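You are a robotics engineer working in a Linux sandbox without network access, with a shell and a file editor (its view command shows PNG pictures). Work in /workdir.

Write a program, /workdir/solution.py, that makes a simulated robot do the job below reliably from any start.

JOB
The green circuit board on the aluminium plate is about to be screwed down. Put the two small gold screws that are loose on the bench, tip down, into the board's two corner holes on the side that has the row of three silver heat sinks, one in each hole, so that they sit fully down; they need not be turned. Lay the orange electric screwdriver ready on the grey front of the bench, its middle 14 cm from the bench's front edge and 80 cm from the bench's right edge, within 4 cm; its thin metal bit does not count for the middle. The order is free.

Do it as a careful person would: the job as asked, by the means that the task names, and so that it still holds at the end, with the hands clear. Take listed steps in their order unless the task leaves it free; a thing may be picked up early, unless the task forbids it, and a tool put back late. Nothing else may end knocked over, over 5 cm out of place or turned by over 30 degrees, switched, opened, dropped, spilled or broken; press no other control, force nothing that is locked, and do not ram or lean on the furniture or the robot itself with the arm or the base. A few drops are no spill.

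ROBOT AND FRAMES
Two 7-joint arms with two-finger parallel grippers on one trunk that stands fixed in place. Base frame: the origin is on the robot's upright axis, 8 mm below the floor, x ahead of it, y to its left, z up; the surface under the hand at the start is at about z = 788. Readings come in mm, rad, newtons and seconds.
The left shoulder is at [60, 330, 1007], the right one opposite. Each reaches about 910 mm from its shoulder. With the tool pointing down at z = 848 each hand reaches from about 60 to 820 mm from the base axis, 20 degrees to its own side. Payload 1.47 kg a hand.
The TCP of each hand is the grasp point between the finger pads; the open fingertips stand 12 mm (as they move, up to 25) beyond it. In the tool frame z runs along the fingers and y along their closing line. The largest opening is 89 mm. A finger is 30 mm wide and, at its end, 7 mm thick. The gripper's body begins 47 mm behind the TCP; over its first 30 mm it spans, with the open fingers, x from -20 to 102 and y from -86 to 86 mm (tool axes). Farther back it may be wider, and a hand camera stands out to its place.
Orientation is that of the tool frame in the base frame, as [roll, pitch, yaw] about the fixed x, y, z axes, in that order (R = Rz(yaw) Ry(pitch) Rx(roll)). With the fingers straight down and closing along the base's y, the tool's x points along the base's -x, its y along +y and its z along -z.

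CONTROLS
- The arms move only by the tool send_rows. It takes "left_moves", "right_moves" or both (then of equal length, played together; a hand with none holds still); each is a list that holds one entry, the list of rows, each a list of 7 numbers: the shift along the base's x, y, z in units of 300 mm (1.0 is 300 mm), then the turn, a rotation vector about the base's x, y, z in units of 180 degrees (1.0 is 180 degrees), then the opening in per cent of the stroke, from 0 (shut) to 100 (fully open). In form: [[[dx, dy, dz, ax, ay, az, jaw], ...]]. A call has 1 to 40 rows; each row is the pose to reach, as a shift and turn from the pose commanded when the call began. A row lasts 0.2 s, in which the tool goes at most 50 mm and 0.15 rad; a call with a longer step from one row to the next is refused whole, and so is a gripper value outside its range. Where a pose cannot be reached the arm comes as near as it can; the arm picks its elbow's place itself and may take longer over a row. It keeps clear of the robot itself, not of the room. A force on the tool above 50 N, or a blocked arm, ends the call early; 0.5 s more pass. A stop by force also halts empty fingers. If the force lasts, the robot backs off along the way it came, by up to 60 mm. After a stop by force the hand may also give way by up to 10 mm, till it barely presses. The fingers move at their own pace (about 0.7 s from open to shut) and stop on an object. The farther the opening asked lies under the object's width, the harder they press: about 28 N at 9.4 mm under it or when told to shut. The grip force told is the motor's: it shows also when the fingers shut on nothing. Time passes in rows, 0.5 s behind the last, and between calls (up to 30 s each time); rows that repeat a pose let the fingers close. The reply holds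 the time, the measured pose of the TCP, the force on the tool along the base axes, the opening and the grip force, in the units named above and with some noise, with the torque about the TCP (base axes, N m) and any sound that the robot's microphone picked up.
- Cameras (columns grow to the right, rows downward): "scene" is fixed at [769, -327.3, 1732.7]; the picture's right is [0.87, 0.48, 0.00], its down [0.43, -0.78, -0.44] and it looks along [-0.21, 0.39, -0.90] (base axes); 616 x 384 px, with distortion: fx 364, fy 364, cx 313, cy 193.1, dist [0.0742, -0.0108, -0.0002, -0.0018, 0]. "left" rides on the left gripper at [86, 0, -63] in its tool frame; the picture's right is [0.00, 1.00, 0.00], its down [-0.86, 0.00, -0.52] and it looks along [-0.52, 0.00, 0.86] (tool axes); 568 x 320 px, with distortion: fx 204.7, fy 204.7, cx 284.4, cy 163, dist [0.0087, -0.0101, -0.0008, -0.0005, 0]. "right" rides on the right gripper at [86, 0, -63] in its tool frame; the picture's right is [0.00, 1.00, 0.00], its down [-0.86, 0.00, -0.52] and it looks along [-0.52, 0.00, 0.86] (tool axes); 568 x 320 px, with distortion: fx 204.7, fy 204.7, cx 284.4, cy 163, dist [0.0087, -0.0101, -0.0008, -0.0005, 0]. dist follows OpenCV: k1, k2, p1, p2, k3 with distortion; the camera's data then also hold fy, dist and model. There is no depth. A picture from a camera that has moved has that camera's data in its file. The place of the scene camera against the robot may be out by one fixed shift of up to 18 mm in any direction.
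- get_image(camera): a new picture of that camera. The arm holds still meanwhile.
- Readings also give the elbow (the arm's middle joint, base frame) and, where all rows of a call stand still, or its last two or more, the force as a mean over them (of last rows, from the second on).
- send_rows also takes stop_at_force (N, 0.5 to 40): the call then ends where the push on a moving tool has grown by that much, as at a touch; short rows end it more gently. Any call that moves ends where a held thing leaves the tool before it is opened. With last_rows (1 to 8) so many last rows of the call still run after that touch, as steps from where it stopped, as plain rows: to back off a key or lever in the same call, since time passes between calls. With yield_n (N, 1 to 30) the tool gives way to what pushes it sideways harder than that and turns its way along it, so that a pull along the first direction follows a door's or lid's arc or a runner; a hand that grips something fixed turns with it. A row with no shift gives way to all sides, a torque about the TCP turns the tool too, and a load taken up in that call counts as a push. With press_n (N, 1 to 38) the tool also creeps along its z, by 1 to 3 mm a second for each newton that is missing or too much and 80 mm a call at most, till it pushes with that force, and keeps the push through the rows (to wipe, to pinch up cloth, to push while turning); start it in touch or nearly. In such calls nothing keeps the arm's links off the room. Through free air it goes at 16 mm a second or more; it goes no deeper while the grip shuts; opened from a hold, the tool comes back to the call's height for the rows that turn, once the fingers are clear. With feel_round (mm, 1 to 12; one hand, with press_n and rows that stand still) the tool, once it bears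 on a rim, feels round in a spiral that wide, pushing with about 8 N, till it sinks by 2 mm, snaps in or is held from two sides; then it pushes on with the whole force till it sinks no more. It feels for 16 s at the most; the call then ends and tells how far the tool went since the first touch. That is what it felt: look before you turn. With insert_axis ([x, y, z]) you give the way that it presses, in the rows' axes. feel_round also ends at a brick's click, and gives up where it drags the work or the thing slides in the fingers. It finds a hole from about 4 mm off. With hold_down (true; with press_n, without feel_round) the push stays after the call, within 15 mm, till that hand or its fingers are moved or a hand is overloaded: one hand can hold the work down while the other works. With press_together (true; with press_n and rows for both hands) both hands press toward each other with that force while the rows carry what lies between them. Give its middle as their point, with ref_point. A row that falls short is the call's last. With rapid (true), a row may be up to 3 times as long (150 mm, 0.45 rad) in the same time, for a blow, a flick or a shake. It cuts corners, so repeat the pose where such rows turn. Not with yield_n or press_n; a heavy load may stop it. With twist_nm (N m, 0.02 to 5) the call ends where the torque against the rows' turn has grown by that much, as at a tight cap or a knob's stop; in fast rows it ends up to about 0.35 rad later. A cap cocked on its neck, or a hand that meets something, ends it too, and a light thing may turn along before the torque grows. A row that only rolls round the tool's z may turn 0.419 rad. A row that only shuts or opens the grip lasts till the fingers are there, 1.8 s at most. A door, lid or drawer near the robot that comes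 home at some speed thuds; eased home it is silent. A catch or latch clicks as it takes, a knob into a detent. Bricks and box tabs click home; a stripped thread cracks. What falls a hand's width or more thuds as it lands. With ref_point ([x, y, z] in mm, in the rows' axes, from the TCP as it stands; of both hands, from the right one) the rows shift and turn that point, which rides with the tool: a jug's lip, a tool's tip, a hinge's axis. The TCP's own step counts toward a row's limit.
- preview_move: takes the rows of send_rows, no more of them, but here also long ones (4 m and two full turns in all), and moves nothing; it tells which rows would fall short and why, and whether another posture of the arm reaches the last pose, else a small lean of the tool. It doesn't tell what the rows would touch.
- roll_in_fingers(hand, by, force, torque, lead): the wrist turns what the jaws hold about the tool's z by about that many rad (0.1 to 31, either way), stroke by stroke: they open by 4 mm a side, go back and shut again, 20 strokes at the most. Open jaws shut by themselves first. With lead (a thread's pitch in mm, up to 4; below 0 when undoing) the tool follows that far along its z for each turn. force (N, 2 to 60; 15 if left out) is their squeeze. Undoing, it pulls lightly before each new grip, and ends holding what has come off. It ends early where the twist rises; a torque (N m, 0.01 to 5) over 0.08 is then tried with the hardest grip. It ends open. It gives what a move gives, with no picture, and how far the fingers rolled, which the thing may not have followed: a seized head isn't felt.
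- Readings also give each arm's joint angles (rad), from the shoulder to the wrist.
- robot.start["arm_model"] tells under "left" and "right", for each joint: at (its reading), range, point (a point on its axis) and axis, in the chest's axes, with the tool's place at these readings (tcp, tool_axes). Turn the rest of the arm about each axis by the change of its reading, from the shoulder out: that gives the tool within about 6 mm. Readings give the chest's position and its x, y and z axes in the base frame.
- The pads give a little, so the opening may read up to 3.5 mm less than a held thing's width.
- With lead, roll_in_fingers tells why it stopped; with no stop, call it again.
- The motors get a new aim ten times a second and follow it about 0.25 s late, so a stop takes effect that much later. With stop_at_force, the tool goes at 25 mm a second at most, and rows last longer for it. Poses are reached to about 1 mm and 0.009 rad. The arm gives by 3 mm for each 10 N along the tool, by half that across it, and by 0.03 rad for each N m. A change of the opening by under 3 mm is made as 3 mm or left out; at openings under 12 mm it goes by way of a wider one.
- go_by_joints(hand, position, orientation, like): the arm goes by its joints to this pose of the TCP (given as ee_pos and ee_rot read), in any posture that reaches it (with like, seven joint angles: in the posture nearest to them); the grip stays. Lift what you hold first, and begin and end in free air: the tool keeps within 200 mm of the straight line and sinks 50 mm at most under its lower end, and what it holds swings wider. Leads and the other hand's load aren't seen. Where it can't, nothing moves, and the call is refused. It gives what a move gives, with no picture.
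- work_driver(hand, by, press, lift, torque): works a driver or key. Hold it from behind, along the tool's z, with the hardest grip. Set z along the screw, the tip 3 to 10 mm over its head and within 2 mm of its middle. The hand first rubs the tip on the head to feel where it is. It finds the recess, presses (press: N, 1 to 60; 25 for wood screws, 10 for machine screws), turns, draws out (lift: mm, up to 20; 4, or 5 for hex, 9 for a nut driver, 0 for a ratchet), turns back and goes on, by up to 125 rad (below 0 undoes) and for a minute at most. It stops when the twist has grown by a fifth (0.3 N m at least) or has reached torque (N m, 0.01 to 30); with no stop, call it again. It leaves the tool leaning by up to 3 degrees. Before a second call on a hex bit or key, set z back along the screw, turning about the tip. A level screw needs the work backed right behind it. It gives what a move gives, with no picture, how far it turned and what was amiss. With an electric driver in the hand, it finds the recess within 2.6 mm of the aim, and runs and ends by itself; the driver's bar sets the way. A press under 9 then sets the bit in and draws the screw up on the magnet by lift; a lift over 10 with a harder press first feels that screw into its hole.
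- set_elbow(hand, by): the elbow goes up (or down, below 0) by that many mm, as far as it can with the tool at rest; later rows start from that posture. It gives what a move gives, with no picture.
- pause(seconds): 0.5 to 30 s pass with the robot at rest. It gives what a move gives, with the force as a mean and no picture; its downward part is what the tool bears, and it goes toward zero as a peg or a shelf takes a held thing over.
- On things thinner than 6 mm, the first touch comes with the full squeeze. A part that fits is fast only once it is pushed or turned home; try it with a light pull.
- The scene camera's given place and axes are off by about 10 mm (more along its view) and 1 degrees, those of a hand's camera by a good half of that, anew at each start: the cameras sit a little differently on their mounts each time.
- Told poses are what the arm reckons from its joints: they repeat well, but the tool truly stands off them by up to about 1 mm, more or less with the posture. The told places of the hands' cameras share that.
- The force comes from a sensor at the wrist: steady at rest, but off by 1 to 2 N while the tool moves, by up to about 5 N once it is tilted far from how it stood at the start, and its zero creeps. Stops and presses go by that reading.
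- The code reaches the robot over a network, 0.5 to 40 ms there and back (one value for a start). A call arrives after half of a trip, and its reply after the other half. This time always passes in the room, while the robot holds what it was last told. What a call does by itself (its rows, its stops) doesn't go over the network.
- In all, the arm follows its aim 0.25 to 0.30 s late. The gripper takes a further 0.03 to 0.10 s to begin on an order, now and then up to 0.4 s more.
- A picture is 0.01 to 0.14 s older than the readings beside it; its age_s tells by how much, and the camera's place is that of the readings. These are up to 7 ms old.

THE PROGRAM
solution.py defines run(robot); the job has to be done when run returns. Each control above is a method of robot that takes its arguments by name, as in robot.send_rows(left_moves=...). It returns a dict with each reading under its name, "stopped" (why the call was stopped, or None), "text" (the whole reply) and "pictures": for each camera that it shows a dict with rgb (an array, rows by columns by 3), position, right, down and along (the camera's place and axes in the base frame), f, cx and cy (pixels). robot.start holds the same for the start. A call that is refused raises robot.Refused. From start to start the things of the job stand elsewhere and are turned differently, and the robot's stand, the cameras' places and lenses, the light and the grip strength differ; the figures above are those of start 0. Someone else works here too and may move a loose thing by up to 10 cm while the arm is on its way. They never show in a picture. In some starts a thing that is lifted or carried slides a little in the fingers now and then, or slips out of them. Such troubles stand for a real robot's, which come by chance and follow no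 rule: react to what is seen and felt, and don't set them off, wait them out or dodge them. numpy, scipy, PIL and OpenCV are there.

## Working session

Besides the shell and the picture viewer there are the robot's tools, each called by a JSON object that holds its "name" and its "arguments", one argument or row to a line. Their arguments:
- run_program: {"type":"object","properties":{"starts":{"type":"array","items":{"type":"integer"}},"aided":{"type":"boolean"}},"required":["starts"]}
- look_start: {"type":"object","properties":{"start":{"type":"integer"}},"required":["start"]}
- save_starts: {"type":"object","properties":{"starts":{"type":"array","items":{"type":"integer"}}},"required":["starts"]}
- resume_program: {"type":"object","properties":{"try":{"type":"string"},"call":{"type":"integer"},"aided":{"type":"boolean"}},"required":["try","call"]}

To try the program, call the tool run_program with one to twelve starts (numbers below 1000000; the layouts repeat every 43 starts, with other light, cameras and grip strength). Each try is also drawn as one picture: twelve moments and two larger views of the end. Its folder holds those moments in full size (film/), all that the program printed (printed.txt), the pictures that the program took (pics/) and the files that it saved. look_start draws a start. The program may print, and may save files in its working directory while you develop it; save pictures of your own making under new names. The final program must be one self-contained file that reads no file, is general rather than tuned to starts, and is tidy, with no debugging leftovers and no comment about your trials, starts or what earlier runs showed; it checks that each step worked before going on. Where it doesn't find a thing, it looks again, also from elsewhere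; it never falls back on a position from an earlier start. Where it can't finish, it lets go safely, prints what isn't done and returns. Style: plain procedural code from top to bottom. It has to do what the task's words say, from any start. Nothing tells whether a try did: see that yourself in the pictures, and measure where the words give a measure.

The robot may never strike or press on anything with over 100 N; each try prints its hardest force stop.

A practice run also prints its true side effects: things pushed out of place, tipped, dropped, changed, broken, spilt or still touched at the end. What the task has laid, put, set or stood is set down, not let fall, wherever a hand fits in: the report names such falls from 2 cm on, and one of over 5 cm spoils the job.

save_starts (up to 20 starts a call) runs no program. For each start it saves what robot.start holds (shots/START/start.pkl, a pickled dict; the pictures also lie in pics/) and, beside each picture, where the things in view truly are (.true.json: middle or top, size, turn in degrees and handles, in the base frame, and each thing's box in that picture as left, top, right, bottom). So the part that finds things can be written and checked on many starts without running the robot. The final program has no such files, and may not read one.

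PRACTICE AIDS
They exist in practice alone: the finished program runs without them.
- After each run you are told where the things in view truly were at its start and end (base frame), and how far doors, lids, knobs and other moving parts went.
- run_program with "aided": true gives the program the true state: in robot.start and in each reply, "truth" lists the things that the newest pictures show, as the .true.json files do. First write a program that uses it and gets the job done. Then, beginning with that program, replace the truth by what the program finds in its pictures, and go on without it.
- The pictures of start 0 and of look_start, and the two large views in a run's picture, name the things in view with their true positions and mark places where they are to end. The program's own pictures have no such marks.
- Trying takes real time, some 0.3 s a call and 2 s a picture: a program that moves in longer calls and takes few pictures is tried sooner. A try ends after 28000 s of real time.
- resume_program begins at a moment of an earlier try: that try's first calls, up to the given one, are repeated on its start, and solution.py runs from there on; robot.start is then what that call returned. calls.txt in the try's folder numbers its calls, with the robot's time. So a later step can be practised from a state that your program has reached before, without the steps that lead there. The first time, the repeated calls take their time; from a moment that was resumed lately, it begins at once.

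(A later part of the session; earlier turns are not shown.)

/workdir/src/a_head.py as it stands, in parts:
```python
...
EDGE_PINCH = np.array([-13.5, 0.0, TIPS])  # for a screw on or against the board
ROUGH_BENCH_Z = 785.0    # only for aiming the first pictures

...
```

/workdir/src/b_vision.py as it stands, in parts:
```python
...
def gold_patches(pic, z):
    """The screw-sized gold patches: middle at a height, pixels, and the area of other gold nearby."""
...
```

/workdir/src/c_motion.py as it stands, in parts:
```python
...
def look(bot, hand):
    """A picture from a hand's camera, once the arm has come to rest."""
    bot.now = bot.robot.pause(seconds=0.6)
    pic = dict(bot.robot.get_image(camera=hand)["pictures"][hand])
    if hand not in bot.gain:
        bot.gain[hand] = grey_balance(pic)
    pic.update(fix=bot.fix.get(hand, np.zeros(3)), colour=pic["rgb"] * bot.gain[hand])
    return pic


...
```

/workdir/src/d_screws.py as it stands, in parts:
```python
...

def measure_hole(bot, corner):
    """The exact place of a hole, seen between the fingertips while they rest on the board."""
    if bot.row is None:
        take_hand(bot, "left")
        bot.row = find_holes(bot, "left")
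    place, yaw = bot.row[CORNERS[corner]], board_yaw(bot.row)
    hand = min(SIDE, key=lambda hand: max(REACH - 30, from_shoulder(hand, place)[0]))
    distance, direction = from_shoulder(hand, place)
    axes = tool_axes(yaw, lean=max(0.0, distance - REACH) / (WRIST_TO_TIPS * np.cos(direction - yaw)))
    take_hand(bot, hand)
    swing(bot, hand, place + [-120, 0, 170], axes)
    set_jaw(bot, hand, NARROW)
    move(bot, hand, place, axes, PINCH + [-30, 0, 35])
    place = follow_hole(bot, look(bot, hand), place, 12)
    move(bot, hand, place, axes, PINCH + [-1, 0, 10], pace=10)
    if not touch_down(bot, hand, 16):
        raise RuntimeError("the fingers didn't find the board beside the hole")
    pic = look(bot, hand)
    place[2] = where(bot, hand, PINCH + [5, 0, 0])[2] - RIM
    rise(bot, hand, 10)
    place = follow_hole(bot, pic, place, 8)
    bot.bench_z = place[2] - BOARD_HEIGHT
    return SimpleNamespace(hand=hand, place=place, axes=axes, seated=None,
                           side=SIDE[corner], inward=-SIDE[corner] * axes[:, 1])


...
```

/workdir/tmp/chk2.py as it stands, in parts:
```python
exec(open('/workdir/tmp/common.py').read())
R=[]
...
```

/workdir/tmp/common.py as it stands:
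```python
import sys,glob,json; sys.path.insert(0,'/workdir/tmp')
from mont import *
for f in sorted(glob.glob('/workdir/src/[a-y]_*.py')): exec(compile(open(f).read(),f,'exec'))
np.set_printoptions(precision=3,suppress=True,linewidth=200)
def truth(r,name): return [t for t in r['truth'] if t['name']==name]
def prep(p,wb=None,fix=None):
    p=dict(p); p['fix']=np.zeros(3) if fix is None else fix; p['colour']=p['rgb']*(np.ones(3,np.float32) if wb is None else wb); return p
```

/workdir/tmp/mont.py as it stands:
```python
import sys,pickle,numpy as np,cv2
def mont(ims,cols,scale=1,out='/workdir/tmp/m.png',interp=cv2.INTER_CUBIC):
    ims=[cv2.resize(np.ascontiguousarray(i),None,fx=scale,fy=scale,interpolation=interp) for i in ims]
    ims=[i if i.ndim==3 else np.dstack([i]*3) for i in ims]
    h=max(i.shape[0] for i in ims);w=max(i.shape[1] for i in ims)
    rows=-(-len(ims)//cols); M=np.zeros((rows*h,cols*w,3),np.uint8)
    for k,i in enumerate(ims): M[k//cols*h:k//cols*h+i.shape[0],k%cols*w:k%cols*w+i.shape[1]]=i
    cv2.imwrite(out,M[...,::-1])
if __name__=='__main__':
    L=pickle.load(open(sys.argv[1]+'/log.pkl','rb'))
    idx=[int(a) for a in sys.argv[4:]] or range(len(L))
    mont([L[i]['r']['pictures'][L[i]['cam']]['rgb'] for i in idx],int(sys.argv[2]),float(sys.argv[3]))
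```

{"name": "run_program", "arguments": {
  "starts": [100,143,186,172,173,175,179,182,183,187,190,191],
  "aided": true
}}

```text
start 100: the program ran to its end; ended at 351 s after 250 calls; force stops 0; side effects: none; picture: runs/036_start100/film.png
truly, at the start (base frame, mm): near left screw hole top [656.0, 274.0, 783.0], turned -86.0 degrees; near right screw hole top [675.0, 108.0, 783.0], turned -86.0 degrees; electric screwdriver middle [558.0, -65.0, 796.0], turned -112.0 degrees; grey bench front top [420.0, 322.0, 774.0], turned -86.0 degrees; direction switch middle [557.0, -60.0, 820.0], slid to 0.0 (shut 0.0, open 9.0); screwdriver trigger middle [596.0, -30.0, 796.0], turned to -0.0 degrees (shut 0.0, open 6.0); torque ring middle [593.0, 30.0, 796.0], turned to -0.0 degrees (shut -60.0, open 60.0); screwdriver bit middle [609.0, 68.0, 796.0], turned to -0.0 degrees (shut 0.0, open 360.0); bright blue parts bin middle [590.0, 577.0, 797.0], turned -88.0 degrees; power board middle [738.0, 200.0, 813.0], turned -83.0 degrees; dark blue parts bin middle [665.0, 576.0, 794.0], turned -88.0 degrees
truly, at the end (base frame, mm): board screw middle [656.0, 274.0, 782.0], turned -115.0 degrees; near left screw hole top [656.0, 274.0, 783.0], turned -86.0 degrees; board screw middle [676.0, 108.0, 782.0], turned -109.0 degrees; near right screw hole top [675.0, 108.0, 783.0], turned -86.0 degrees; electric screwdriver middle [448.0, 50.0, 796.0], turned -86.0 degrees; grey bench front top [420.0, 322.0, 774.0], turned -86.0 degrees; screwdriver bit middle [435.0, 192.0, 796.0], turned to -0.0 degrees (shut 0.0, open 360.0); bright blue parts bin middle [590.0, 577.0, 797.0], turned -88.0 degrees; torque ring middle [438.0,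 151.0, 796.0], turned to 0.0 degrees (shut -60.0, open 60.0); dark blue parts bin middle [665.0, 576.0, 794.0], turned -88.0 degrees
truly, parts that move: direction switch slides from 0 (shut) to 9 (open) mm: 0 at the start, 0 to 0 on the way, 0 at the end; screwdriver trigger turns from 0 (shut) to 6 (open) degrees: -0 at the start, -0 to -0 on the way, -0 at the end; torque ring turns from -60 (shut) to 60 (open) degrees: -0 at the start, -0 to -0 on the way, 0 at the end; screwdriver bit turns from 0 (shut) to 360 (open) degrees: -0 at the start, -0 to -0 on the way, -0 at the end; air screwdriver bit turns from 0 (shut) to 360 (open) degrees: 0 at the start, 0 to 0 on the way, 0 at the end

start 143: the program ran to its end; ended at 378 s after 272 calls; force stops 0; side effects: none; picture: runs/036_start143/film.png
truly, at the start (base frame, mm): near left screw hole top [656.0, 274.0, 782.0], turned -86.0 degrees; near right screw hole top [675.0, 109.0, 782.0], turned -86.0 degrees; electric screwdriver middle [558.0, -65.0, 795.0], turned -112.0 degrees; grey bench front top [420.0, 322.0, 773.0], turned -86.0 degrees; direction switch middle [557.0, -60.0, 819.0], slid to 0.0 (shut 0.0, open 9.0); screwdriver trigger middle [596.0, -30.0, 795.0], turned to -0.0 degrees (shut 0.0, open 6.0); torque ring middle [593.0, 30.0, 795.0], turned to -0.0 degrees (shut -60.0, open 60.0); screwdriver bit middle [609.0, 68.0, 795.0], turned to -0.0 degrees (shut 0.0, open 360.0); air screwdriver bit middle [758.0, -26.0, 781.0], turned to 0.0 degrees (shut 0.0, open 360.0); aluminium chassis plate middle [759.0, 178.0, 820.0], turned -83.0 degrees; power board middle [737.0, 200.0, 812.0], turned -83.0 degrees
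truly, at the end (base frame, mm): board screw middle [656.0, 274.0, 781.0], turned -106.0 degrees; near left screw hole top [656.0, 274.0, 782.0], turned -86.0 degrees; board screw middle [675.0, 108.0, 781.0], turned -106.0 degrees; near right screw hole top [675.0, 109.0, 782.0], turned -86.0 degrees; electric screwdriver middle [452.0, 54.0, 795.0], turned -87.0 degrees; grey bench front top [420.0, 322.0, 773.0], turned -86.0 degrees; screwdriver bit middle [441.0, 196.0, 795.0], turned to 0.0 degrees (shut 0.0, open 360.0); bright blue parts bin middle [590.0, 578.0, 796.0], turned -88.0 degrees; torque ring middle [443.0, 155.0, 795.0], turned to -0.0 degrees (shut -60.0, open 60.0); dark blue parts bin middle [665.0, 576.0, 793.0], turned -88.0 degrees
truly, parts that move: direction switch slides from 0 (shut) to 9 (open) mm: 0 at the start, 0 to 0 on the way, 0 at the end; screwdriver trigger turns from 0 (shut) to 6 (open) degrees: -0 at the start, -0 to -0 on the way, -0 at the end; torque ring turns from -60 (shut) to 60 (open) degrees: -0 at the start, -0 to -0 on the way, -0 at the end; screwdriver bit turns from 0 (shut) to 360 (open) degrees: -0 at the start, -0 to -0 on the way, 0 at the end; air screwdriver bit turns from 0 (shut) to 360 (open) degrees: 0 at the start, 0 to 0 on the way, 0 at the end

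start 186: the program ran to its end; ended at 313 s after 235 calls; force stops 0; side effects: none; picture: runs/036_start186/film.png
truly, at the start (base frame, mm): board screw middle [458.0, 354.0, 783.0], turned -86.0 degrees; near left screw hole top [656.0, 274.0, 794.0], turned -86.0 degrees; near right screw hole top [675.0, 108.0, 794.0], turned -86.0 degrees; electric screwdriver middle [558.0, -65.0, 807.0], turned -112.0 degrees; grey bench front top [420.0, 322.0, 785.0], turned -86.0 degrees; direction switch middle [557.0, -60.0, 831.0], slid to 0.0 (shut 0.0, open 9.0); screwdriver trigger middle [596.0, -30.0, 807.0], turned to -0.0 degrees (shut 0.0, open 6.0); torque ring middle [593.0, 30.0, 807.0], turned to -0.0 degrees (shut -60.0, open 60.0); screwdriver bit middle [609.0, 68.0, 807.0], turned to -0.0 degrees (shut 0.0, open 360.0); air screwdriver bit middle [758.0, -26.0, 793.0], turned to 0.0 degrees (shut 0.0, open 360.0); aluminium chassis plate middle [759.0, 178.0, 832.0], turned -83.0 degrees; power board middle [738.0, 200.0, 824.0], turned -83.0 degrees; thermistor wire middle [821.0, 99.0, 840.0]; sensor lead middle [830.0, 19.0, 800.0]; sensor lead middle [830.0, 22.0, 800.0]
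truly, at the end (base frame, mm): board screw middle [656.0, 274.0, 793.0], turned -101.0 degrees; near left screw hole top [656.0, 274.0, 794.0], turned -86.0 degrees; board screw middle [675.0, 108.0, 793.0], turned -82.0 degrees; near right screw hole top [675.0, 108.0, 794.0], turned -86.0 degrees; electric screwdriver middle [451.0, 51.0, 807.0], turned -87.0 degrees; grey bench front top [420.0, 322.0, 785.0], turned -86.0 degrees; screwdriver bit middle [439.0, 193.0, 807.0], turned to 0.0 degrees (shut 0.0, open 360.0); bright blue parts bin middle [590.0, 577.0, 808.0], turned -88.0 degrees; torque ring middle [442.0, 152.0, 807.0], turned to -0.0 degrees (shut -60.0, open 60.0); dark blue parts bin middle [665.0, 576.0, 805.0], turned -88.0 degrees
truly, parts that move: direction switch slides from 0 (shut) to 9 (open) mm: 0 at the start, 0 to 0 on the way, 0 at the end; screwdriver trigger turns from 0 (shut) to 6 (open) degrees: -0 at the start, -0 to -0 on the way, -0 at the end; torque ring turns from -60 (shut) to 60 (open) degrees: -0 at the start, -0 to -0 on the way, -0 at the end; screwdriver bit turns from 0 (shut) to 360 (open) degrees: -0 at the start, -0 to -0 on the way, 0 at the end; air screwdriver bit turns from 0 (shut) to 360 (open) degrees: 0 at the start, 0 to 0 on the way, 0 at the end

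start 172: the program ran to its end; ended at 380 s after 285 calls; force stops 0; side effects: none; picture: runs/036_start172/film.png
truly, at the start (base frame, mm): board screw middle [522.0, 302.0, 783.0], turned -94.0 degrees; near left screw hole top [707.0, 196.0, 793.0], turned -94.0 degrees; near right screw hole top [704.0, 29.0, 793.0], turned -94.0 degrees; electric screwdriver middle [589.0, -227.0, 806.0], turned -95.0 degrees; grey bench front top [480.0, 275.0, 784.0], turned -94.0 degrees; direction switch middle [586.0, -223.0, 830.0], slid to 0.0 (shut 0.0, open 9.0); torque ring middle [596.0, -126.0, 806.0], turned to -0.0 degrees (shut -60.0, open 60.0); screwdriver bit middle [600.0, -85.0, 806.0], turned to -0.0 degrees (shut 0.0, open 360.0); screwdriver trigger middle [616.0, -183.0, 806.0], turned to -0.0 degrees (shut 0.0, open 6.0); air screwdriver bit middle [768.0, -116.0, 792.0], turned to 0.0 degrees (shut 0.0, open 360.0); power board middle [778.0, 111.0, 823.0], turned -91.0 degrees; aluminium chassis plate middle [797.0, 86.0, 832.0], turned -91.0 degrees; bright blue parts bin middle [683.0, 505.0, 807.0], turned -96.0 degrees
truly, at the end (base frame, mm): board screw middle [708.0, 196.0, 793.0], turned -103.0 degrees; near left screw hole top [707.0, 196.0, 793.0], turned -94.0 degrees; board screw middle [704.0, 29.0, 793.0], turned -100.0 degrees; near right screw hole top [704.0, 29.0, 793.0], turned -94.0 degrees; electric screwdriver middle [474.0, 5.0, 806.0], turned -94.0 degrees; grey bench front top [480.0, 275.0, 784.0], turned -94.0 degrees; screwdriver bit middle [481.0, 147.0, 806.0], turned to -0.0 degrees (shut 0.0, open 360.0); bright blue parts bin middle [683.0, 505.0, 807.0], turned -96.0 degrees
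truly, parts that move: direction switch slides from 0 (shut) to 9 (open) mm: 0 at the start, 0 to 0 on the way, 0 at the end; torque ring turns from -60 (shut) to 60 (open) degrees: -0 at the start, -0 to -0 on the way, 0 at the end; screwdriver bit turns from 0 (shut) to 360 (open) degrees: -0 at the start, -0 to -0 on the way, -0 at the end; screwdriver trigger turns from 0 (shut) to 6 (open) degrees: -0 at the start, -0 to -0 on the way, -0 at the end; air screwdriver bit turns from 0 (shut) to 360 (open) degrees: 0 at the start, 0 to 0 on the way, 0 at the end; air screwdriver lever turns from 0 (shut) to 6 (open) degrees: -0 at the start, -0 to -0 on the way, -0 at the end

start 173: the program ran to its end; ended at 607 s after 481 calls; force stops 0; side effects: none; picture: runs/036_start173/film.png
truly, at the start (base frame, mm): near left screw hole top [643.0, -4.0, 784.0], turned -97.0 degrees; near right screw hole top [632.0, -171.0, 784.0], turned -97.0 degrees; electric screwdriver middle [503.0, -321.0, 797.0], turned -87.0 degrees; grey bench front top [419.0, 84.0, 775.0], turned -97.0 degrees; direction switch middle [500.0, -317.0, 821.0], slid to 0.0 (shut 0.0, open 9.0); torque ring middle [494.0, -220.0, 797.0], turned to -0.0 degrees (shut -60.0, open 60.0); screwdriver trigger middle [523.0, -273.0, 797.0], turned to -0.0 degrees (shut 0.0, open 6.0); screwdriver bit middle [492.0, -179.0, 797.0], turned to -0.0 degrees (shut 0.0, open 360.0); bright blue parts bin middle [632.0, 306.0, 798.0], turned -99.0 degrees
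truly, at the end (base frame, mm): board screw middle [643.0, -4.0, 783.0], turned -106.0 degrees; near left screw hole top [643.0, -4.0, 784.0], turned -97.0 degrees; board screw middle [632.0, -171.0, 783.0], turned -101.0 degrees; near right screw hole top [632.0, -171.0, 784.0], turned -97.0 degrees; electric screwdriver middle [403.0, -181.0, 797.0], turned -96.0 degrees; grey bench front top [419.0, 84.0, 775.0], turned -97.0 degrees; screwdriver trigger middle [430.0, -137.0, 797.0], turned to -0.0 degrees (shut 0.0, open 6.0); bright blue parts bin middle [632.0, 306.0, 798.0], turned -99.0 degrees; white screw pot middle [683.0, 537.0, 792.0], turned -97.0 degrees
truly, parts that move: direction switch slides from 0 (shut) to 9 (open) mm: 0 at the start, 0 to 0 on the way, 0 at the end; torque ring turns from -60 (shut) to 60 (open) degrees: -0 at the start, -0 to -0 on the way, 0 at the end; screwdriver trigger turns from 0 (shut) to 6 (open) degrees: -0 at the start, -0 to -0 on the way, -0 at the end; screwdriver bit turns from 0 (shut) to 360 (open) degrees: -0 at the start, -0 to -0 on the way, -0 at the end; air screwdriver bit turns from 0 (shut) to 360 (open) degrees: 0 at the start, 0 to 0 on the way, 0 at the end; air screwdriver lever turns from 0 (shut) to 6 (open) degrees: -0 at the start, -0 to -0 on the way, -0 at the end

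start 175: the program ran to its end; ended at 336 s after 242 calls; force stops 0; side effects: none; picture: runs/036_start175/film.png
truly, at the start (base frame, mm): board screw middle [458.0, 389.0, 776.0], turned -85.0 degrees; near left screw hole top [658.0, 315.0, 787.0], turned -85.0 degrees; near right screw hole top [682.0, 150.0, 787.0], turned -85.0 degrees; electric screwdriver middle [657.0, -109.0, 799.0], turned -136.0 degrees; grey bench front top [421.0, 356.0, 777.0], turned -85.0 degrees; direction switch middle [658.0, -104.0, 823.0], slid to 0.0 (shut 0.0, open 9.0); screwdriver trigger middle [706.0, -92.0, 799.0], turned to -0.0 degrees (shut 0.0, open 6.0); torque ring middle [727.0, -36.0, 799.0], turned to 0.0 degrees (shut -60.0, open 60.0); screwdriver bit middle [756.0, -8.0, 799.0], turned to -0.0 degrees (shut 0.0, open 360.0); air screwdriver bit middle [769.0, 18.0, 786.0], turned to 0.0 degrees (shut 0.0, open 360.0); bright blue parts bin middle [583.0, 616.0, 800.0], turned -87.0 degrees; aluminium chassis plate middle [764.0, 222.0, 825.0], turned -82.0 degrees; power board middle [742.0, 243.0, 817.0], turned -82.0 degrees; white screw pot middle [586.0, 853.0, 794.0], turned -85.0 degrees; thermistor wire middle [828.0, 145.0, 833.0]
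truly, at the end (base frame, mm): board screw middle [658.0, 315.0, 786.0], turned -102.0 degrees; near left screw hole top [658.0, 315.0, 787.0], turned -85.0 degrees; board screw middle [682.0, 150.0, 786.0], turned -117.0 degrees; near right screw hole top [682.0, 150.0, 787.0], turned -85.0 degrees; electric screwdriver middle [459.0, 87.0, 799.0], turned -85.0 degrees; grey bench front top [421.0, 356.0, 777.0], turned -85.0 degrees; screwdriver bit middle [445.0, 229.0, 799.0], turned to 0.0 degrees (shut 0.0, open 360.0); torque ring middle [448.0, 188.0, 799.0], turned to -0.0 degrees (shut -60.0, open 60.0); bright blue parts bin middle [583.0, 616.0, 800.0], turned -87.0 degrees; screwdriver trigger middle [477.0, 136.0, 799.0], turned to -0.0 degrees (shut 0.0, open 6.0)
truly, parts that move: direction switch slides from 0 (shut) to 9 (open) mm: 0 at the start, 0 to 0 on the way, 0 at the end; screwdriver trigger turns from 0 (shut) to 6 (open) degrees: -0 at the start, -0 to -0 on the way, -0 at the end; torque ring turns from -60 (shut) to 60 (open) degrees: 0 at the start, 0 to 0 on the way, -0 at the end; screwdriver bit turns from 0 (shut) to 360 (open) degrees: -0 at the start, -0 to -0 on the way, 0 at the end; air screwdriver bit turns from 0 (shut) to 360 (open) degrees: 0 at the start, 0 to 0 on the way, 0 at the end; air screwdriver lever turns from 0 (shut) to 6 (open) degrees: -0 at the start, -0 to -0 on the way, -0 at the end

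start 179: the program ran to its end; ended at 360 s after 273 calls; force stops 0; side effects: none; picture: runs/036_start179/film.png
truly, at the start (base frame, mm): board screw middle [410.0, 320.0, 784.0], turned -89.0 degrees; near left screw hole top [604.0, 231.0, 795.0], turned -89.0 degrees; board screw middle [413.0, 150.0, 784.0], turned -89.0 degrees; near right screw hole top [616.0, 65.0, 795.0], turned -89.0 degrees; electric screwdriver middle [488.0, -92.0, 808.0], turned -105.0 degrees; grey bench front top [371.0, 289.0, 786.0], turned -89.0 degrees; direction switch middle [486.0, -88.0, 832.0], slid to 0.0 (shut 0.0, open 9.0); screwdriver trigger middle [521.0, -53.0, 808.0], turned to -0.0 degrees (shut 0.0, open 6.0); torque ring middle [510.0, 6.0, 808.0], turned to -0.0 degrees (shut -60.0, open 60.0); screwdriver bit middle [521.0, 46.0, 808.0], turned to -0.0 degrees (shut 0.0, open 360.0); bright blue parts bin middle [552.0, 537.0, 809.0], turned -91.0 degrees; dark blue parts bin middle [627.0, 532.0, 806.0], turned -90.0 degrees; air screwdriver bit middle [692.0, -74.0, 794.0], turned to 0.0 degrees (shut 0.0, open 360.0); dark green screw box middle [709.0, 509.0, 812.0], turned -91.0 degrees; coiled air hose middle [842.0, -175.0, 1045.0]; aluminium chassis plate middle [703.0, 130.0, 833.0], turned -86.0 degrees
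truly, at the end (base frame, mm): board screw middle [604.0, 231.0, 794.0], turned -108.0 degrees; near left screw hole top [604.0, 232.0, 795.0], turned -89.0 degrees; board screw middle [616.0, 65.0, 794.0], turned -115.0 degrees; near right screw hole top [616.0, 65.0, 795.0], turned -89.0 degrees; electric screwdriver middle [391.0, 16.0, 808.0], turned -90.0 degrees; grey bench front top [371.0, 289.0, 786.0], turned -89.0 degrees; bright blue parts bin middle [552.0, 537.0, 809.0], turned -91.0 degrees; screwdriver bit middle [387.0, 159.0, 808.0], turned to 0.0 degrees (shut 0.0, open 360.0); dark blue parts bin middle [627.0, 532.0, 806.0], turned -90.0 degrees; torque ring middle [387.0, 118.0, 808.0], turned to -0.0 degrees (shut -60.0, open 60.0); screwdriver cord middle [656.0, -491.0, 791.0]
truly, parts that move: direction switch slides from 0 (shut) to 9 (open) mm: 0 at the start, 0 to 0 on the way, 0 at the end; screwdriver trigger turns from 0 (shut) to 6 (open) degrees: -0 at the start, -0 to -0 on the way, -0 at the end; torque ring turns from -60 (shut) to 60 (open) degrees: -0 at the start, -0 to -0 on the way, -0 at the end; screwdriver bit turns from 0 (shut) to 360 (open) degrees: -0 at the start, -0 to -0 on the way, 0 at the end; air screwdriver bit turns from 0 (shut) to 360 (open) degrees: 0 at the start, 0 to 0 on the way, 0 at the end

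start 182: the program ran to its end; ended at 351 s after 257 calls; force stops 0; side effects: none; picture: runs/036_start182/film.png
truly, at the start (base frame, mm): near left screw hole top [697.0, 170.0, 793.0], turned -88.0 degrees; near right screw hole top [712.0, 4.0, 793.0], turned -88.0 degrees; electric screwdriver middle [707.0, -267.0, 805.0], turned -85.0 degrees; grey bench front top [463.0, 224.0, 783.0], turned -88.0 degrees; bright blue parts bin middle [640.0, 475.0, 806.0], turned -90.0 degrees; screwdriver bit middle [692.0, -125.0, 805.0], turned to -0.0 degrees (shut 0.0, open 360.0); torque ring middle [695.0, -167.0, 805.0], turned to -0.0 degrees (shut -60.0, open 60.0); power board middle [777.0, 93.0, 823.0], turned -85.0 degrees; direction switch middle [703.0, -263.0, 829.0], slid to 0.0 (shut 0.0, open 9.0)
truly, at the end (base frame, mm): board screw middle [697.0, 170.0, 792.0], turned -107.0 degrees; near left screw hole top [697.0, 170.0, 793.0], turned -88.0 degrees; board screw middle [712.0, 4.0, 792.0], turned -110.0 degrees; near right screw hole top [712.0, 4.0, 793.0], turned -88.0 degrees; electric screwdriver middle [488.0, -47.0, 805.0], turned -88.0 degrees; grey bench front top [463.0, 224.0, 783.0], turned -88.0 degrees; bright blue parts bin middle [640.0, 475.0, 806.0], turned -90.0 degrees
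truly, parts that move: screwdriver bit turns from 0 (shut) to 360 (open) degrees: -0 at the start, -0 to -0 on the way, -0 at the end; torque ring turns from -60 (shut) to 60 (open) degrees: -0 at the start, -0 to -0 on the way, 0 at the end; direction switch slides from 0 (shut) to 9 (open) mm: 0 at the start, 0 to 0 on the way, 0 at the end; air screwdriver bit turns from 0 (shut) to 360 (open) degrees: 0 at the start, 0 to 0 on the way, 0 at the end; screwdriver trigger turns from 0 (shut) to 6 (open) degrees: -0 at the start, -0 to -0 on the way, -0 at the end; air screwdriver lever turns from 0 (shut) to 6 (open) degrees: -0 at the start, -0 to -0 on the way, -0 at the end

start 183: the program ran to its end; ended at 358 s after 259 calls; force stops 0; side effects: none; picture: runs/036_start183/film.png
truly, at the start (base frame, mm): near left screw hole top [724.0, 84.0, 787.0], turned -91.0 degrees; near right screw hole top [729.0, -83.0, 787.0], turned -91.0 degrees; electric screwdriver middle [699.0, -343.0, 800.0], turned -57.0 degrees; grey bench front top [493.0, 151.0, 778.0], turned -91.0 degrees; screwdriver bit middle [618.0, -226.0, 800.0], turned to -0.0 degrees (shut 0.0, open 360.0); torque ring middle [641.0, -260.0, 800.0], turned to -0.0 degrees (shut -60.0, open 60.0); screwdriver trigger middle [692.0, -291.0, 800.0], turned to -0.0 degrees (shut 0.0, open 6.0)
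truly, at the end (base frame, mm): board screw middle [724.0, 84.0, 786.0], turned -95.0 degrees; near left screw hole top [724.0, 84.0, 787.0], turned -91.0 degrees; board screw middle [729.0, -82.0, 786.0], turned -103.0 degrees; near right screw hole top [729.0, -83.0, 787.0], turned -91.0 degrees; electric screwdriver middle [496.0, -119.0, 800.0], turned -91.0 degrees; grey bench front top [493.0, 151.0, 778.0], turned -91.0 degrees; direction switch middle [493.0, -115.0, 824.0], slid to 0.0 (shut 0.0, open 9.0); bright blue parts bin middle [683.0, 392.0, 801.0], turned -93.0 degrees
truly, parts that move: screwdriver bit turns from 0 (shut) to 360 (open) degrees: -0 at the start, -0 to -0 on the way, -0 at the end; torque ring turns from -60 (shut) to 60 (open) degrees: -0 at the start, -0 to -0 on the way, 0 at the end; screwdriver trigger turns from 0 (shut) to 6 (open) degrees: -0 at the start, -0 to -0 on the way, -0 at the end; direction switch slides from 0 (shut) to 9 (open) mm: 0 at the start, 0 to 0 on the way, 0 at the end; air screwdriver bit turns from 0 (shut) to 360 (open) degrees: 0 at the start, 0 to 0 on the way, 0 at the end; air screwdriver lever turns from 0 (shut) to 6 (open) degrees: -0 at the start, -0 to -0 on the way, -0 at the end

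start 187: the program ran to its end; ended at 376 s after 273 calls; force stops 0; side effects: none; picture: runs/036_start187/film.png
truly, at the start (base frame, mm): board screw middle [539.0, 214.0, 771.0], turned -97.0 degrees; near left screw hole top [719.0, 99.0, 782.0], turned -97.0 degrees; near right screw hole top [707.0, -67.0, 782.0], turned -97.0 degrees; electric screwdriver middle [578.0, -277.0, 794.0], turned -168.0 degrees; grey bench front top [496.0, 189.0, 772.0], turned -97.0 degrees; direction switch middle [582.0, -273.0, 818.0], slid to 0.0 (shut 0.0, open 9.0); screwdriver trigger middle [629.0, -289.0, 794.0], turned to -0.0 degrees (shut 0.0, open 6.0); torque ring middle [677.0, -253.0, 794.0], turned to 0.0 degrees (shut -60.0, open 60.0); screwdriver bit middle [717.0, -244.0, 794.0], turned to -0.0 degrees (shut 0.0, open 360.0); air screwdriver bit middle [764.0, -215.0, 781.0], turned to 0.0 degrees (shut 0.0, open 360.0); aluminium chassis plate middle [802.0, -15.0, 820.0], turned -94.0 degrees; sensor lead middle [843.0, -184.0, 788.0]; sensor lead middle [843.0, -180.0, 788.0]; small panel lug middle [827.0, -315.0, 775.0], turned -177.0 degrees; thermistor wire middle [849.0, -103.0, 828.0]; power board middle [785.0, 11.0, 812.0], turned -94.0 degrees
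truly, at the end (base frame, mm): board screw middle [718.0, 99.0, 781.0], turned -98.0 degrees; near left screw hole top [719.0, 99.0, 782.0], turned -97.0 degrees; board screw middle [707.0, -67.0, 781.0], turned -114.0 degrees; near right screw hole top [707.0, -67.0, 782.0], turned -97.0 degrees; electric screwdriver middle [470.0, -83.0, 794.0], turned -97.0 degrees; grey bench front top [496.0, 189.0, 772.0], turned -97.0 degrees
truly, parts that move: direction switch slides from 0 (shut) to 9 (open) mm: 0 at the start, 0 to 0 on the way, 0 at the end; screwdriver trigger turns from 0 (shut) to 6 (open) degrees: -0 at the start, -0 to -0 on the way, -0 at the end; torque ring turns from -60 (shut) to 60 (open) degrees: 0 at the start, 0 to 0 on the way, 0 at the end; screwdriver bit turns from 0 (shut) to 360 (open) degrees: -0 at the start, -0 to -0 on the way, -0 at the end; air screwdriver bit turns from 0 (shut) to 360 (open) degrees: 0 at the start, 0 to 0 on the way, 0 at the end; air screwdriver lever turns from 0 (shut) to 6 (open) degrees: -0 at the start, -0 to -0 on the way, -0 at the end

start 190: the program ran to its end; ended at 450 s after 315 calls; force stops 0; side effects: none; picture: runs/036_start190/film.png
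truly, at the start (base frame, mm): near left screw hole top [645.0, 234.0, 784.0], turned -90.0 degrees; near right screw hole top [653.0, 67.0, 784.0], turned -90.0 degrees; electric screwdriver middle [543.0, -140.0, 796.0], turned -85.0 degrees; grey bench front top [414.0, 298.0, 774.0], turned -90.0 degrees; direction switch middle [540.0, -136.0, 820.0], slid to 0.0 (shut 0.0, open 9.0); torque ring middle [531.0, -40.0, 796.0], turned to -0.0 degrees (shut -60.0, open 60.0); screwdriver bit middle [528.0, 2.0, 796.0], turned to -0.0 degrees (shut 0.0, open 360.0); screwdriver trigger middle [561.0, -91.0, 796.0], turned to -0.0 degrees (shut 0.0, open 6.0)
truly, at the end (base frame, mm): board screw middle [645.0, 234.0, 783.0], turned -134.0 degrees; near left screw hole top [645.0, 234.0, 784.0], turned -90.0 degrees; board screw middle [653.0, 67.0, 783.0], turned -114.0 degrees; near right screw hole top [653.0, 67.0, 784.0], turned -90.0 degrees; electric screwdriver middle [420.0, 27.0, 796.0], turned -90.0 degrees; grey bench front top [414.0, 298.0, 774.0], turned -90.0 degrees; bright blue parts bin middle [601.0, 541.0, 797.0], turned -92.0 degrees; screwdriver bit middle [416.0, 169.0, 796.0], turned to -0.0 degrees (shut 0.0, open 360.0); torque ring middle [416.0, 128.0, 796.0], turned to 0.0 degrees (shut -60.0, open 60.0); screwdriver cord middle [672.0, -489.0, 779.0]; dark blue parts bin middle [676.0, 535.0, 794.0], turned -92.0 degrees
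truly, parts that move: direction switch slides from 0 (shut) to 9 (open) mm: 0 at the start, 0 to 0 on the way, 0 at the end; torque ring turns from -60 (shut) to 60 (open) degrees: -0 at the start, -0 to -0 on the way, 0 at the end; screwdriver bit turns from 0 (shut) to 360 (open) degrees: -0 at the start, -0 to -0 on the way, -0 at the end; screwdriver trigger turns from 0 (shut) to 6 (open) degrees: -0 at the start, -0 to -0 on the way, -0 at the end; air screwdriver bit turns from 0 (shut) to 360 (open) degrees: 0 at the start, 0 to 0 on the way, 0 at the end; air screwdriver lever turns from 0 (shut) to 6 (open) degrees: -0 at the start, -0 to -0 on the way, -0 at the end

start 191: the program ran to its end; ended at 344 s after 255 calls; force stops 0; side effects: none; picture: runs/036_start191/film.png
truly, at the start (base frame, mm): near left screw hole top [605.0, 52.0, 792.0], turned -93.0 degrees; board screw middle [410.0, -17.0, 781.0], turned -93.0 degrees; near right screw hole top [607.0, -115.0, 792.0], turned -93.0 degrees; electric screwdriver middle [520.0, -382.0, 804.0], turned -122.0 degrees; grey bench front top [376.0, 125.0, 782.0], turned -93.0 degrees; direction switch middle [519.0, -377.0, 829.0], slid to 0.0 (shut 0.0, open 9.0); screwdriver trigger middle [564.0, -354.0, 804.0], turned to -0.0 degrees (shut 0.0, open 6.0); torque ring middle [571.0, -295.0, 804.0], turned to -0.0 degrees (shut -60.0, open 60.0); screwdriver bit middle [593.0, -260.0, 804.0], turned to -0.0 degrees (shut 0.0, open 360.0); air screwdriver bit middle [674.0, -258.0, 791.0], turned to 0.0 degrees (shut 0.0, open 360.0); small panel lug middle [745.0, -353.0, 785.0], turned -173.0 degrees; coiled air hose middle [817.0, -368.0, 1042.0]; aluminium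 chassis plate middle [697.0, -55.0, 830.0], turned -90.0 degrees; sensor lead middle [751.0, -221.0, 798.0]; sensor lead middle [751.0, -217.0, 798.0]; thermistor wire middle [750.0, -140.0, 838.0]
truly, at the end (base frame, mm): board screw middle [605.0, 52.0, 791.0], turned -113.0 degrees; near left screw hole top [605.0, 52.0, 792.0], turned -93.0 degrees; board screw middle [607.0, -115.0, 791.0], turned -94.0 degrees; near right screw hole top [607.0, -115.0, 792.0], turned -93.0 degrees; electric screwdriver middle [378.0, -144.0, 804.0], turned -93.0 degrees; grey bench front top [376.0, 125.0, 782.0], turned -93.0 degrees; bright blue parts bin middle [573.0, 361.0, 805.0], turned -95.0 degrees; dark blue parts bin middle [647.0, 351.0, 802.0], turned -94.0 degrees; screwdriver trigger middle [402.0, -99.0, 804.0], turned to -0.0 degrees (shut 0.0, open 6.0); screwdriver cord middle [606.0, -671.0, 788.0]
truly, parts that move: direction switch slides from 0 (shut) to 9 (open) mm: 0 at the start, 0 to 0 on the way, 0 at the end; screwdriver trigger turns from 0 (shut) to 6 (open) degrees: -0 at the start, -0 to -0 on the way, -0 at the end; torque ring turns from -60 (shut) to 60 (open) degrees: -0 at the start, -0 to -0 on the way, 0 at the end; screwdriver bit turns from 0 (shut) to 360 (open) degrees: -0 at the start, -0 to -0 on the way, -0 at the end; air screwdriver bit turns from 0 (shut) to 360 (open) degrees: 0 at the start, 0 to 0 on the way, 0 at the end; air screwdriver lever turns from 0 (shut) to 6 (open) degrees: -0 at the start, -0 to -0 on the way, -0 at the end
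```

```bash
cd /workdir && python3 tmp/sum.py 036; python3 tmp/seat.py 036 | sed 's/^036.//; s/  */ /g'
```

```text
100: t=351 [0 0 -1]t0 [1 0 -1]t0 drv [9 7 0]t0 goal [6 5] slide [0.6,0.0] feel [2.1,2.1] seats 2
143: t=378 [0 0 -1]t0 [0 -1 -1]t0 drv [13 10 0]t0 goal [9 9] slide [0.6,0.8] feel [2.1,2.1] seats 2
172: t=380 [1 0 0]t0 [0 0 0]t0 drv [11 10 0]t0 goal [7 7] slide [0.1,0.2] feel [2.0,1.9] seats 2
173: t=607 [0 0 -1]t0 [0 0 -1]t0 drv [12 15 0]t0 goal [10 13] slide [0.0,0.6,0.8] feel [1.7,1.8,2.4,2.1] seats 3
     [302] TROUBLE neither the hole nor a screw is where the hole was
     [314] TROUBLE the hole isn't where it was seen
     [331] TROUBLE no row of holes is to be seen before three heat sinks
     [348] TROUBLE no row of holes is to be seen before three heat sinks
     [365] TROUBLE no row of holes is to be seen before three heat sinks
     [382] TROUBLE no row of holes is to be seen before three heat sinks
     [399] TROUBLE no row of holes is to be seen before three heat sinks
     [416] TROUBLE no row of holes is to be seen before three heat sinks
175: t=336 [0 0 -1]t0 [0 0 -1]t0 drv [11 9 0]t0 goal [8 6] slide [0.8,0.2] feel [2.1,2.2] seats 2
179: t=360 [0 -1 -1]t0 [0 0 -1]t0 drv [12 7 0]t0 goal [8 3] slide [0.1,0.5] feel [1.8,1.9] seats 2
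182: t=351 [0 0 -1]t0 [0 0 -1]t0 drv [13 8 0]t0 goal [9 4] slide [0.8,0.8] feel [2.1,2.3] seats 2
183: t=358 [0 0 -1]t0 [0 1 -1]t0 drv [6 10 0]t0 goal [3 9] slide [0.4,0.4] feel [2.2,2.1] seats 2
186: t=313 [0 0 -1]t0 [0 0 -1]t0 drv [12 7 0]t0 goal [9 6] slide [0.4,1.2] feel [2.5,1.8] seats 2
187: t=376 [-1 0 -1]t0 [0 0 -1]t0 drv [5 7 0]t0 goal [2 3] slide [0.9,0.0] feel [2.5,2.1] seats 2
190: t=450 [0 0 -1]t0 [0 0 -1]t0 drv [6 9 0]t0 goal [3 8] slide [0.8,0.1,0.8] feel [2.0,2.2] seats 3
191: t=344 [0 0 -1]t0 [0 0 -1]t0 drv [12 11 0]t0 goal [8 8] slide [0.1,0.9] feel [2.4,2.1] seats 2
100 l+1 td-0.2 | +0.7 +3.4 +2.1 w6.5 z+1t0 | -0.4 -0.9 +2.6 w6.5 z-1t0 | -0.2 +0.1 +1.7 w6.5 z-1t0 | -0.3 +0.1 +0.0 w6.5S z-1t0 | z-1t0 
100 l-1 td-0.2 | +0.3 +3.9 +3.1 w6.5 z+1t0 | -0.2 -0.4 +1.4 w6.5 z-1t0 | -0.4 -0.4 +2.5 w6.5 z-1t0 | +0.4 -0.2 -0.2 w6.5S z-1t0 | z-1t0 
143 l+1 td+0.0 | +0.3 +3.7 +2.2 w6.5 z+1t0 | -0.4 -0.8 +1.6 w6.5 z+1t22 | -0.2 -0.6 +1.9 w6.5 z+1t22 | -0.2 -0.5 +1.8 w6.5S z+1t20 | +0.6 +1.5 +2.1 w6.5 z-1t0 | +0.3 -1.0 +2.1 w6.5 z-1t0 | -1.0 -0.1 +2.3 w6.5 z-1t0 | +0.1 +0.0 -0.2 w6.5S z-1t0 | z-1t0 
143 l-1 td-0.3 | +0.2 +3.6 +2.4 w6.5 z+1t0 | +0.3 -0.5 +2.2 w6.5 z-2t5 | +0.3 -0.4 +2.3 w6.5 z-2t5 | -0.7 -0.1 +0.4 w6.5S z-3t5 | z+0t8 
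172 l+1 td-0.2 | -0.4 +3.0 +2.2 w6.4 z+2t0 | +0.4 -0.3 +2.4 w6.4 z+0t0 | -0.2 -0.1 +1.5 w6.4 z+0t0 | -0.3 -0.1 -0.3 w6.4 z+0t0 | z+0t0 
172 l-1 td-0.1 | +0.2 +3.3 +2.4 w6.4 z+2t0 | -0.2 -0.3 +2.2 w6.4 z+0t8 | -0.2 +0.3 +2.0 w6.4 z-2t5 | +1.0 +0.1 +0.1 w6.4 z+0t0 | z+0t0 
173 l+1 td-0.4 | -0.2 +2.7 +2.2 w6.4 z+2t0 | -0.1 -0.2 +2.1 w6.4 z-1t0 | -0.0 -0.2 +2.1 w6.4 z-1t0 | +0.8 -0.5 -0.4 w6.4S z-1t0 | z-1t0 
173 r-1 td-0.4 | -0.1 +3.2 +2.2 w6.4 z+2t0 | -0.2 -0.4 +2.1 w6.8 z+4t30 | -0.2 -0.4 +2.1 w6.8 z+4t30 | -0.2 -0.2 -0.1 w6.8S z+2t34 | z+2t0 
173 r-1 td-0.1 | -0.2 +2.4 +2.2 w6.4 z+2t0 | -0.3 +0.5 +2.6 w6.4 z-1t0 | -0.4 -0.6 +1.6 w6.4 z-1t0 | +0.8 -0.3 -0.2 w6.8S z-1t0 | z-1t0 
175 l+1 td-0.3 | -0.5 +2.9 +2.0 w6.4 z+1t0 | -0.1 -0.3 +1.7 w6.4 z-1t0 | +0.8 -1.0 +1.6 w6.4 z-1t0 | -0.0 +0.5 +0.0 w6.8 z-1t0 | z-1t0 
175 l-1 td-0.2 | +0.7 +3.3 +3.8 w6.4S z+1t7 | -0.7 -0.1 +2.4 w6.4 z-1t0 | -0.2 -0.1 +1.8 w6.4 z-1t0 | -0.2 -0.3 +0.2 w6.4S z-1t0 | z-1t0 
179 l+1 td-0.3 | -0.1 +3.3 +2.1 w6.8 z+2t1 | -0.3 -0.8 +1.8 w6.4 z-1t0 | +0.6 -0.1 +1.8 w6.4 z-1t0 | -0.3 +0.1 +0.1 w6.8S z-1t0 | z-1t0 
179 l-1 td-0.4 | -0.4 +3.3 +2.4 w6.4 z+1t0 | +0.5 -0.1 +1.3 w6.4 z-1t0 | -0.6 -0.5 +2.4 w6.4 z-1t0 | +0.6 -0.1 -0.2 w6.4 z-1t0 | z-1t0 
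182 l+1 td-0.3 | -0.0 +3.2 +2.4 w6.5 z+1t0 | +0.0 -0.8 +2.1 w6.1 z-1t0 | +0.5 -0.3 +2.0 w6.1 z-1t0 | -0.3 +0.6 +0.0 w6.1S z-1t0 | z-1t0 
182 l-1 td+0.6 | +0.1 +2.6 +2.6 w6.5 z+1t0 | +0.1 +0.0 +1.1 w6.1 z-1t0 | +0.0 +0.2 +2.4 w6.1 z-1t0 | +0.1 +0.1 +0.4 w6.1S z-1t0 | z-1t0 
183 l+1 td-0.2 | +0.2 +3.3 +2.3 w6.4S z+1t0 | -0.0 +0.3 +2.5 w6.4 z-1t0 | +0.4 -0.9 +1.6 w6.4 z-1t0 | +0.1 +0.1 +0.1 w6.4S z-1t0 | z-1t0 
183 r-1 td+0.1 | +0.5 +3.3 +2.4 w6.4S z+1t0 | -0.6 -0.5 +1.8 w6.4 z-1t0 | +0.5 -0.8 +2.6 w6.4 z-1t0 | +0.5 +0.4 +0.1 w6.4S z-1t0 | z-1t0 
186 l+1 td+0.2 | -0.2 +3.7 +2.6 w6.5 z+1t0 | +0.5 -0.3 +2.2 w6.8 z+1t4 | -0.1 -1.0 +1.6 w6.8 z+1t13 | -0.8 +0.2 -0.0 w7.1S z+1t20 | z-1t0 
186 l-1 td-0.1 | -0.6 +3.4 +2.2 w6.8S z+1t0 | -0.2 -1.0 +2.1 w6.5 z-1t0 | +0.6 +0.1 +2.0 w6.5 z-1t0 | +0.3 -0.1 +0.0 w6.5S z-1t0 | z-1t0 
187 l+1 td+0.3 | -0.3 +3.5 +2.7 w6.4 z+1t0 | -0.1 -0.8 +2.0 w6.0 z-1t0 | -0.1 -0.7 +2.0 w6.0 z-1t0 | +0.6 +0.4 +0.8 w6.4S z-1t0 | z-1t0 
187 r-1 td+0.0 | -0.2 +3.1 +2.6 w6.4 z+1t0 | +0.4 -0.3 +2.1 w6.0 z-1t0 | +0.4 -0.3 +2.2 w6.0 z-1t0 | -0.6 +0.4 -0.1 w6.4S z-1t0 | z-1t0 
190 l+1 td-0.2 | -0.5 +3.7 +2.2 w6.4 z+1t0 | -0.1 -0.1 +2.3 w6.4 z+19t136 | -0.1 -0.1 +2.3 w6.4 z+19t136 | +1.0 -0.6 -0.2 w6.4S z+17t136 | z-9t0 
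190 l+1 td-0.0 | -0.5 +3.9 +2.5 w6.8 z+1t0 | +0.1 -1.0 +2.2 w6.8 z-1t0 | -0.1 +0.5 +2.0 w6.8 z-1t0 | +0.2 +0.2 -0.3 w6.8S z-1t0 | z-1t0 
190 l-1 td-0.1 | +0.1 +3.4 +2.5 w6.4 z+1t0 | -0.5 -0.3 +2.6 w7.3 z+3t18 | -0.4 -0.1 +1.5 w7.3 z+2t18 | +0.7 +0.4 -0.0 w7.3 z+2t17 | z-1t0 
191 l+1 td+0.1 | +0.2 +3.2 +2.3 w6.4 z+1t0 | -0.3 -0.2 +2.6 w6.4 z-1t0 | -0.0 -0.5 +1.4 w6.4 z-1t0 | +0.3 +0.5 +0.1 w6.4S z-1t0 | z-1t0 
191 r-1 td+0.1 | +0.0 +3.3 +2.7 w6.4 z+1t1 | +0.2 -0.9 +1.8 w6.4 z-1t0 | +0.0 +0.7 +2.2 w6.4 z-1t0 | +0.5 -0.0 +0.3 w6.4S z-1t0 | z-1t0 
```

```bash
cd /workdir && cat > tmp/q.py <<'E'
exec(open('/workdir/tmp/common.py').read())
L,ST=pickle.load(open('/workdir/runs/036_start173/log.pkl','rb'))
ims=[];ims2=[]
I=[i for i,l in enumerate(L) if l['name']=='get_image' and 285<i<328]+[i for i,l in enumerate(L) if l['name']=='get_image'][-1:]
for i in I:
    l=L[i]; cam=l['cam']; pic=prep(l['r']['pictures'][cam],ST['gain'][cam],ST['fix'][cam])
    print(i,cam,l['st'][-25:],[(t['centre'],t['tilt']) for t in truth(l['r'],'board screw')],[(p.round(1),round(o)) for p,_,o in gold_patches(pic,788) if p[0]<660 and p[1]<50])
    im=pic['rgb'].copy(); cv2.putText(im,str(i),(3,14),0,.5,(255,255,0),1); ims.append(im)
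print([m[2].place for m in ST['measure_hole']])
mont(ims[1:5],2)
E
python3 tmp/q.py
```

```text
292 right driver>follow_driver>look [([643.0, -4.0, 783.0], 0), ([632.0, -171.0, 783.0], 0)] [(array([ 635.6, -171.4,  788. ]), 0), (array([ -38.4, -310.5,  788. ]), 0)]
301 left ee_through>tend_hole>look [([643.0, -4.0, 783.0], 0), ([632.0, -171.0, 783.0], 0)] [(array([ 630.7, -168.4,  788. ]), 0)]
308 left nd_hole>measure_hole>look [([643.0, -4.0, 783.0], 0), ([632.0, -171.0, 783.0], 0)] [(array([640.2,  -3.9, 788. ]), 0), (array([ 629.9, -168.9,  788. ]), 0)]
312 left nd_hole>measure_hole>look [([643.0, -4.0, 783.0], 0), ([632.0, -171.0, 783.0], 0)] [(array([ 630.7, -168.4,  788. ]), 0)]
318 left ind_holes>find_board>look [([632.0, -171.0, 783.0], 0)] [(array([ 625.2, -168.5,  788. ]), 0)]
321 left sure_hole>find_holes>look [([643.0, -4.0, 783.0], 0), ([632.0, -171.0, 783.0], 0)] [(array([ 630.5, -169.7,  788. ]), 0), (array([640.9,  -4.5, 788. ]), 0)]
324 left sure_hole>find_holes>look [([643.0, -4.0, 783.0], 0), ([632.0, -171.0, 783.0], 0)] [(array([ 629.7, -169.4,  788. ]), 2), (array([640.3,  -5.3, 788. ]), 0)]
327 left sure_hole>find_holes>look [([643.0, -4.0, 783.0], 0), ([632.0, -171.0, 783.0], 0)] [(array([ 630.2, -169.6,  788. ]), 4), (array([640.4,  -4.4, 788. ]), 2)]
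477 left ee_through>tend_hole>look [([643.0, -4.0, 783.0], 0), ([632.0, -171.0, 783.0], 0)] [(array([ 630.7, -168.9,  788. ]), 0), (array([641.4,  -3.6, 788. ]), 0)]
[array([641.749,  -4.028, 786.4  ]), array([ 632.105, -169.969,  786.1  ]), array([ 631.711, -170.421,  785.915]), array([641.176,  -3.712, 785.91 ])]
```

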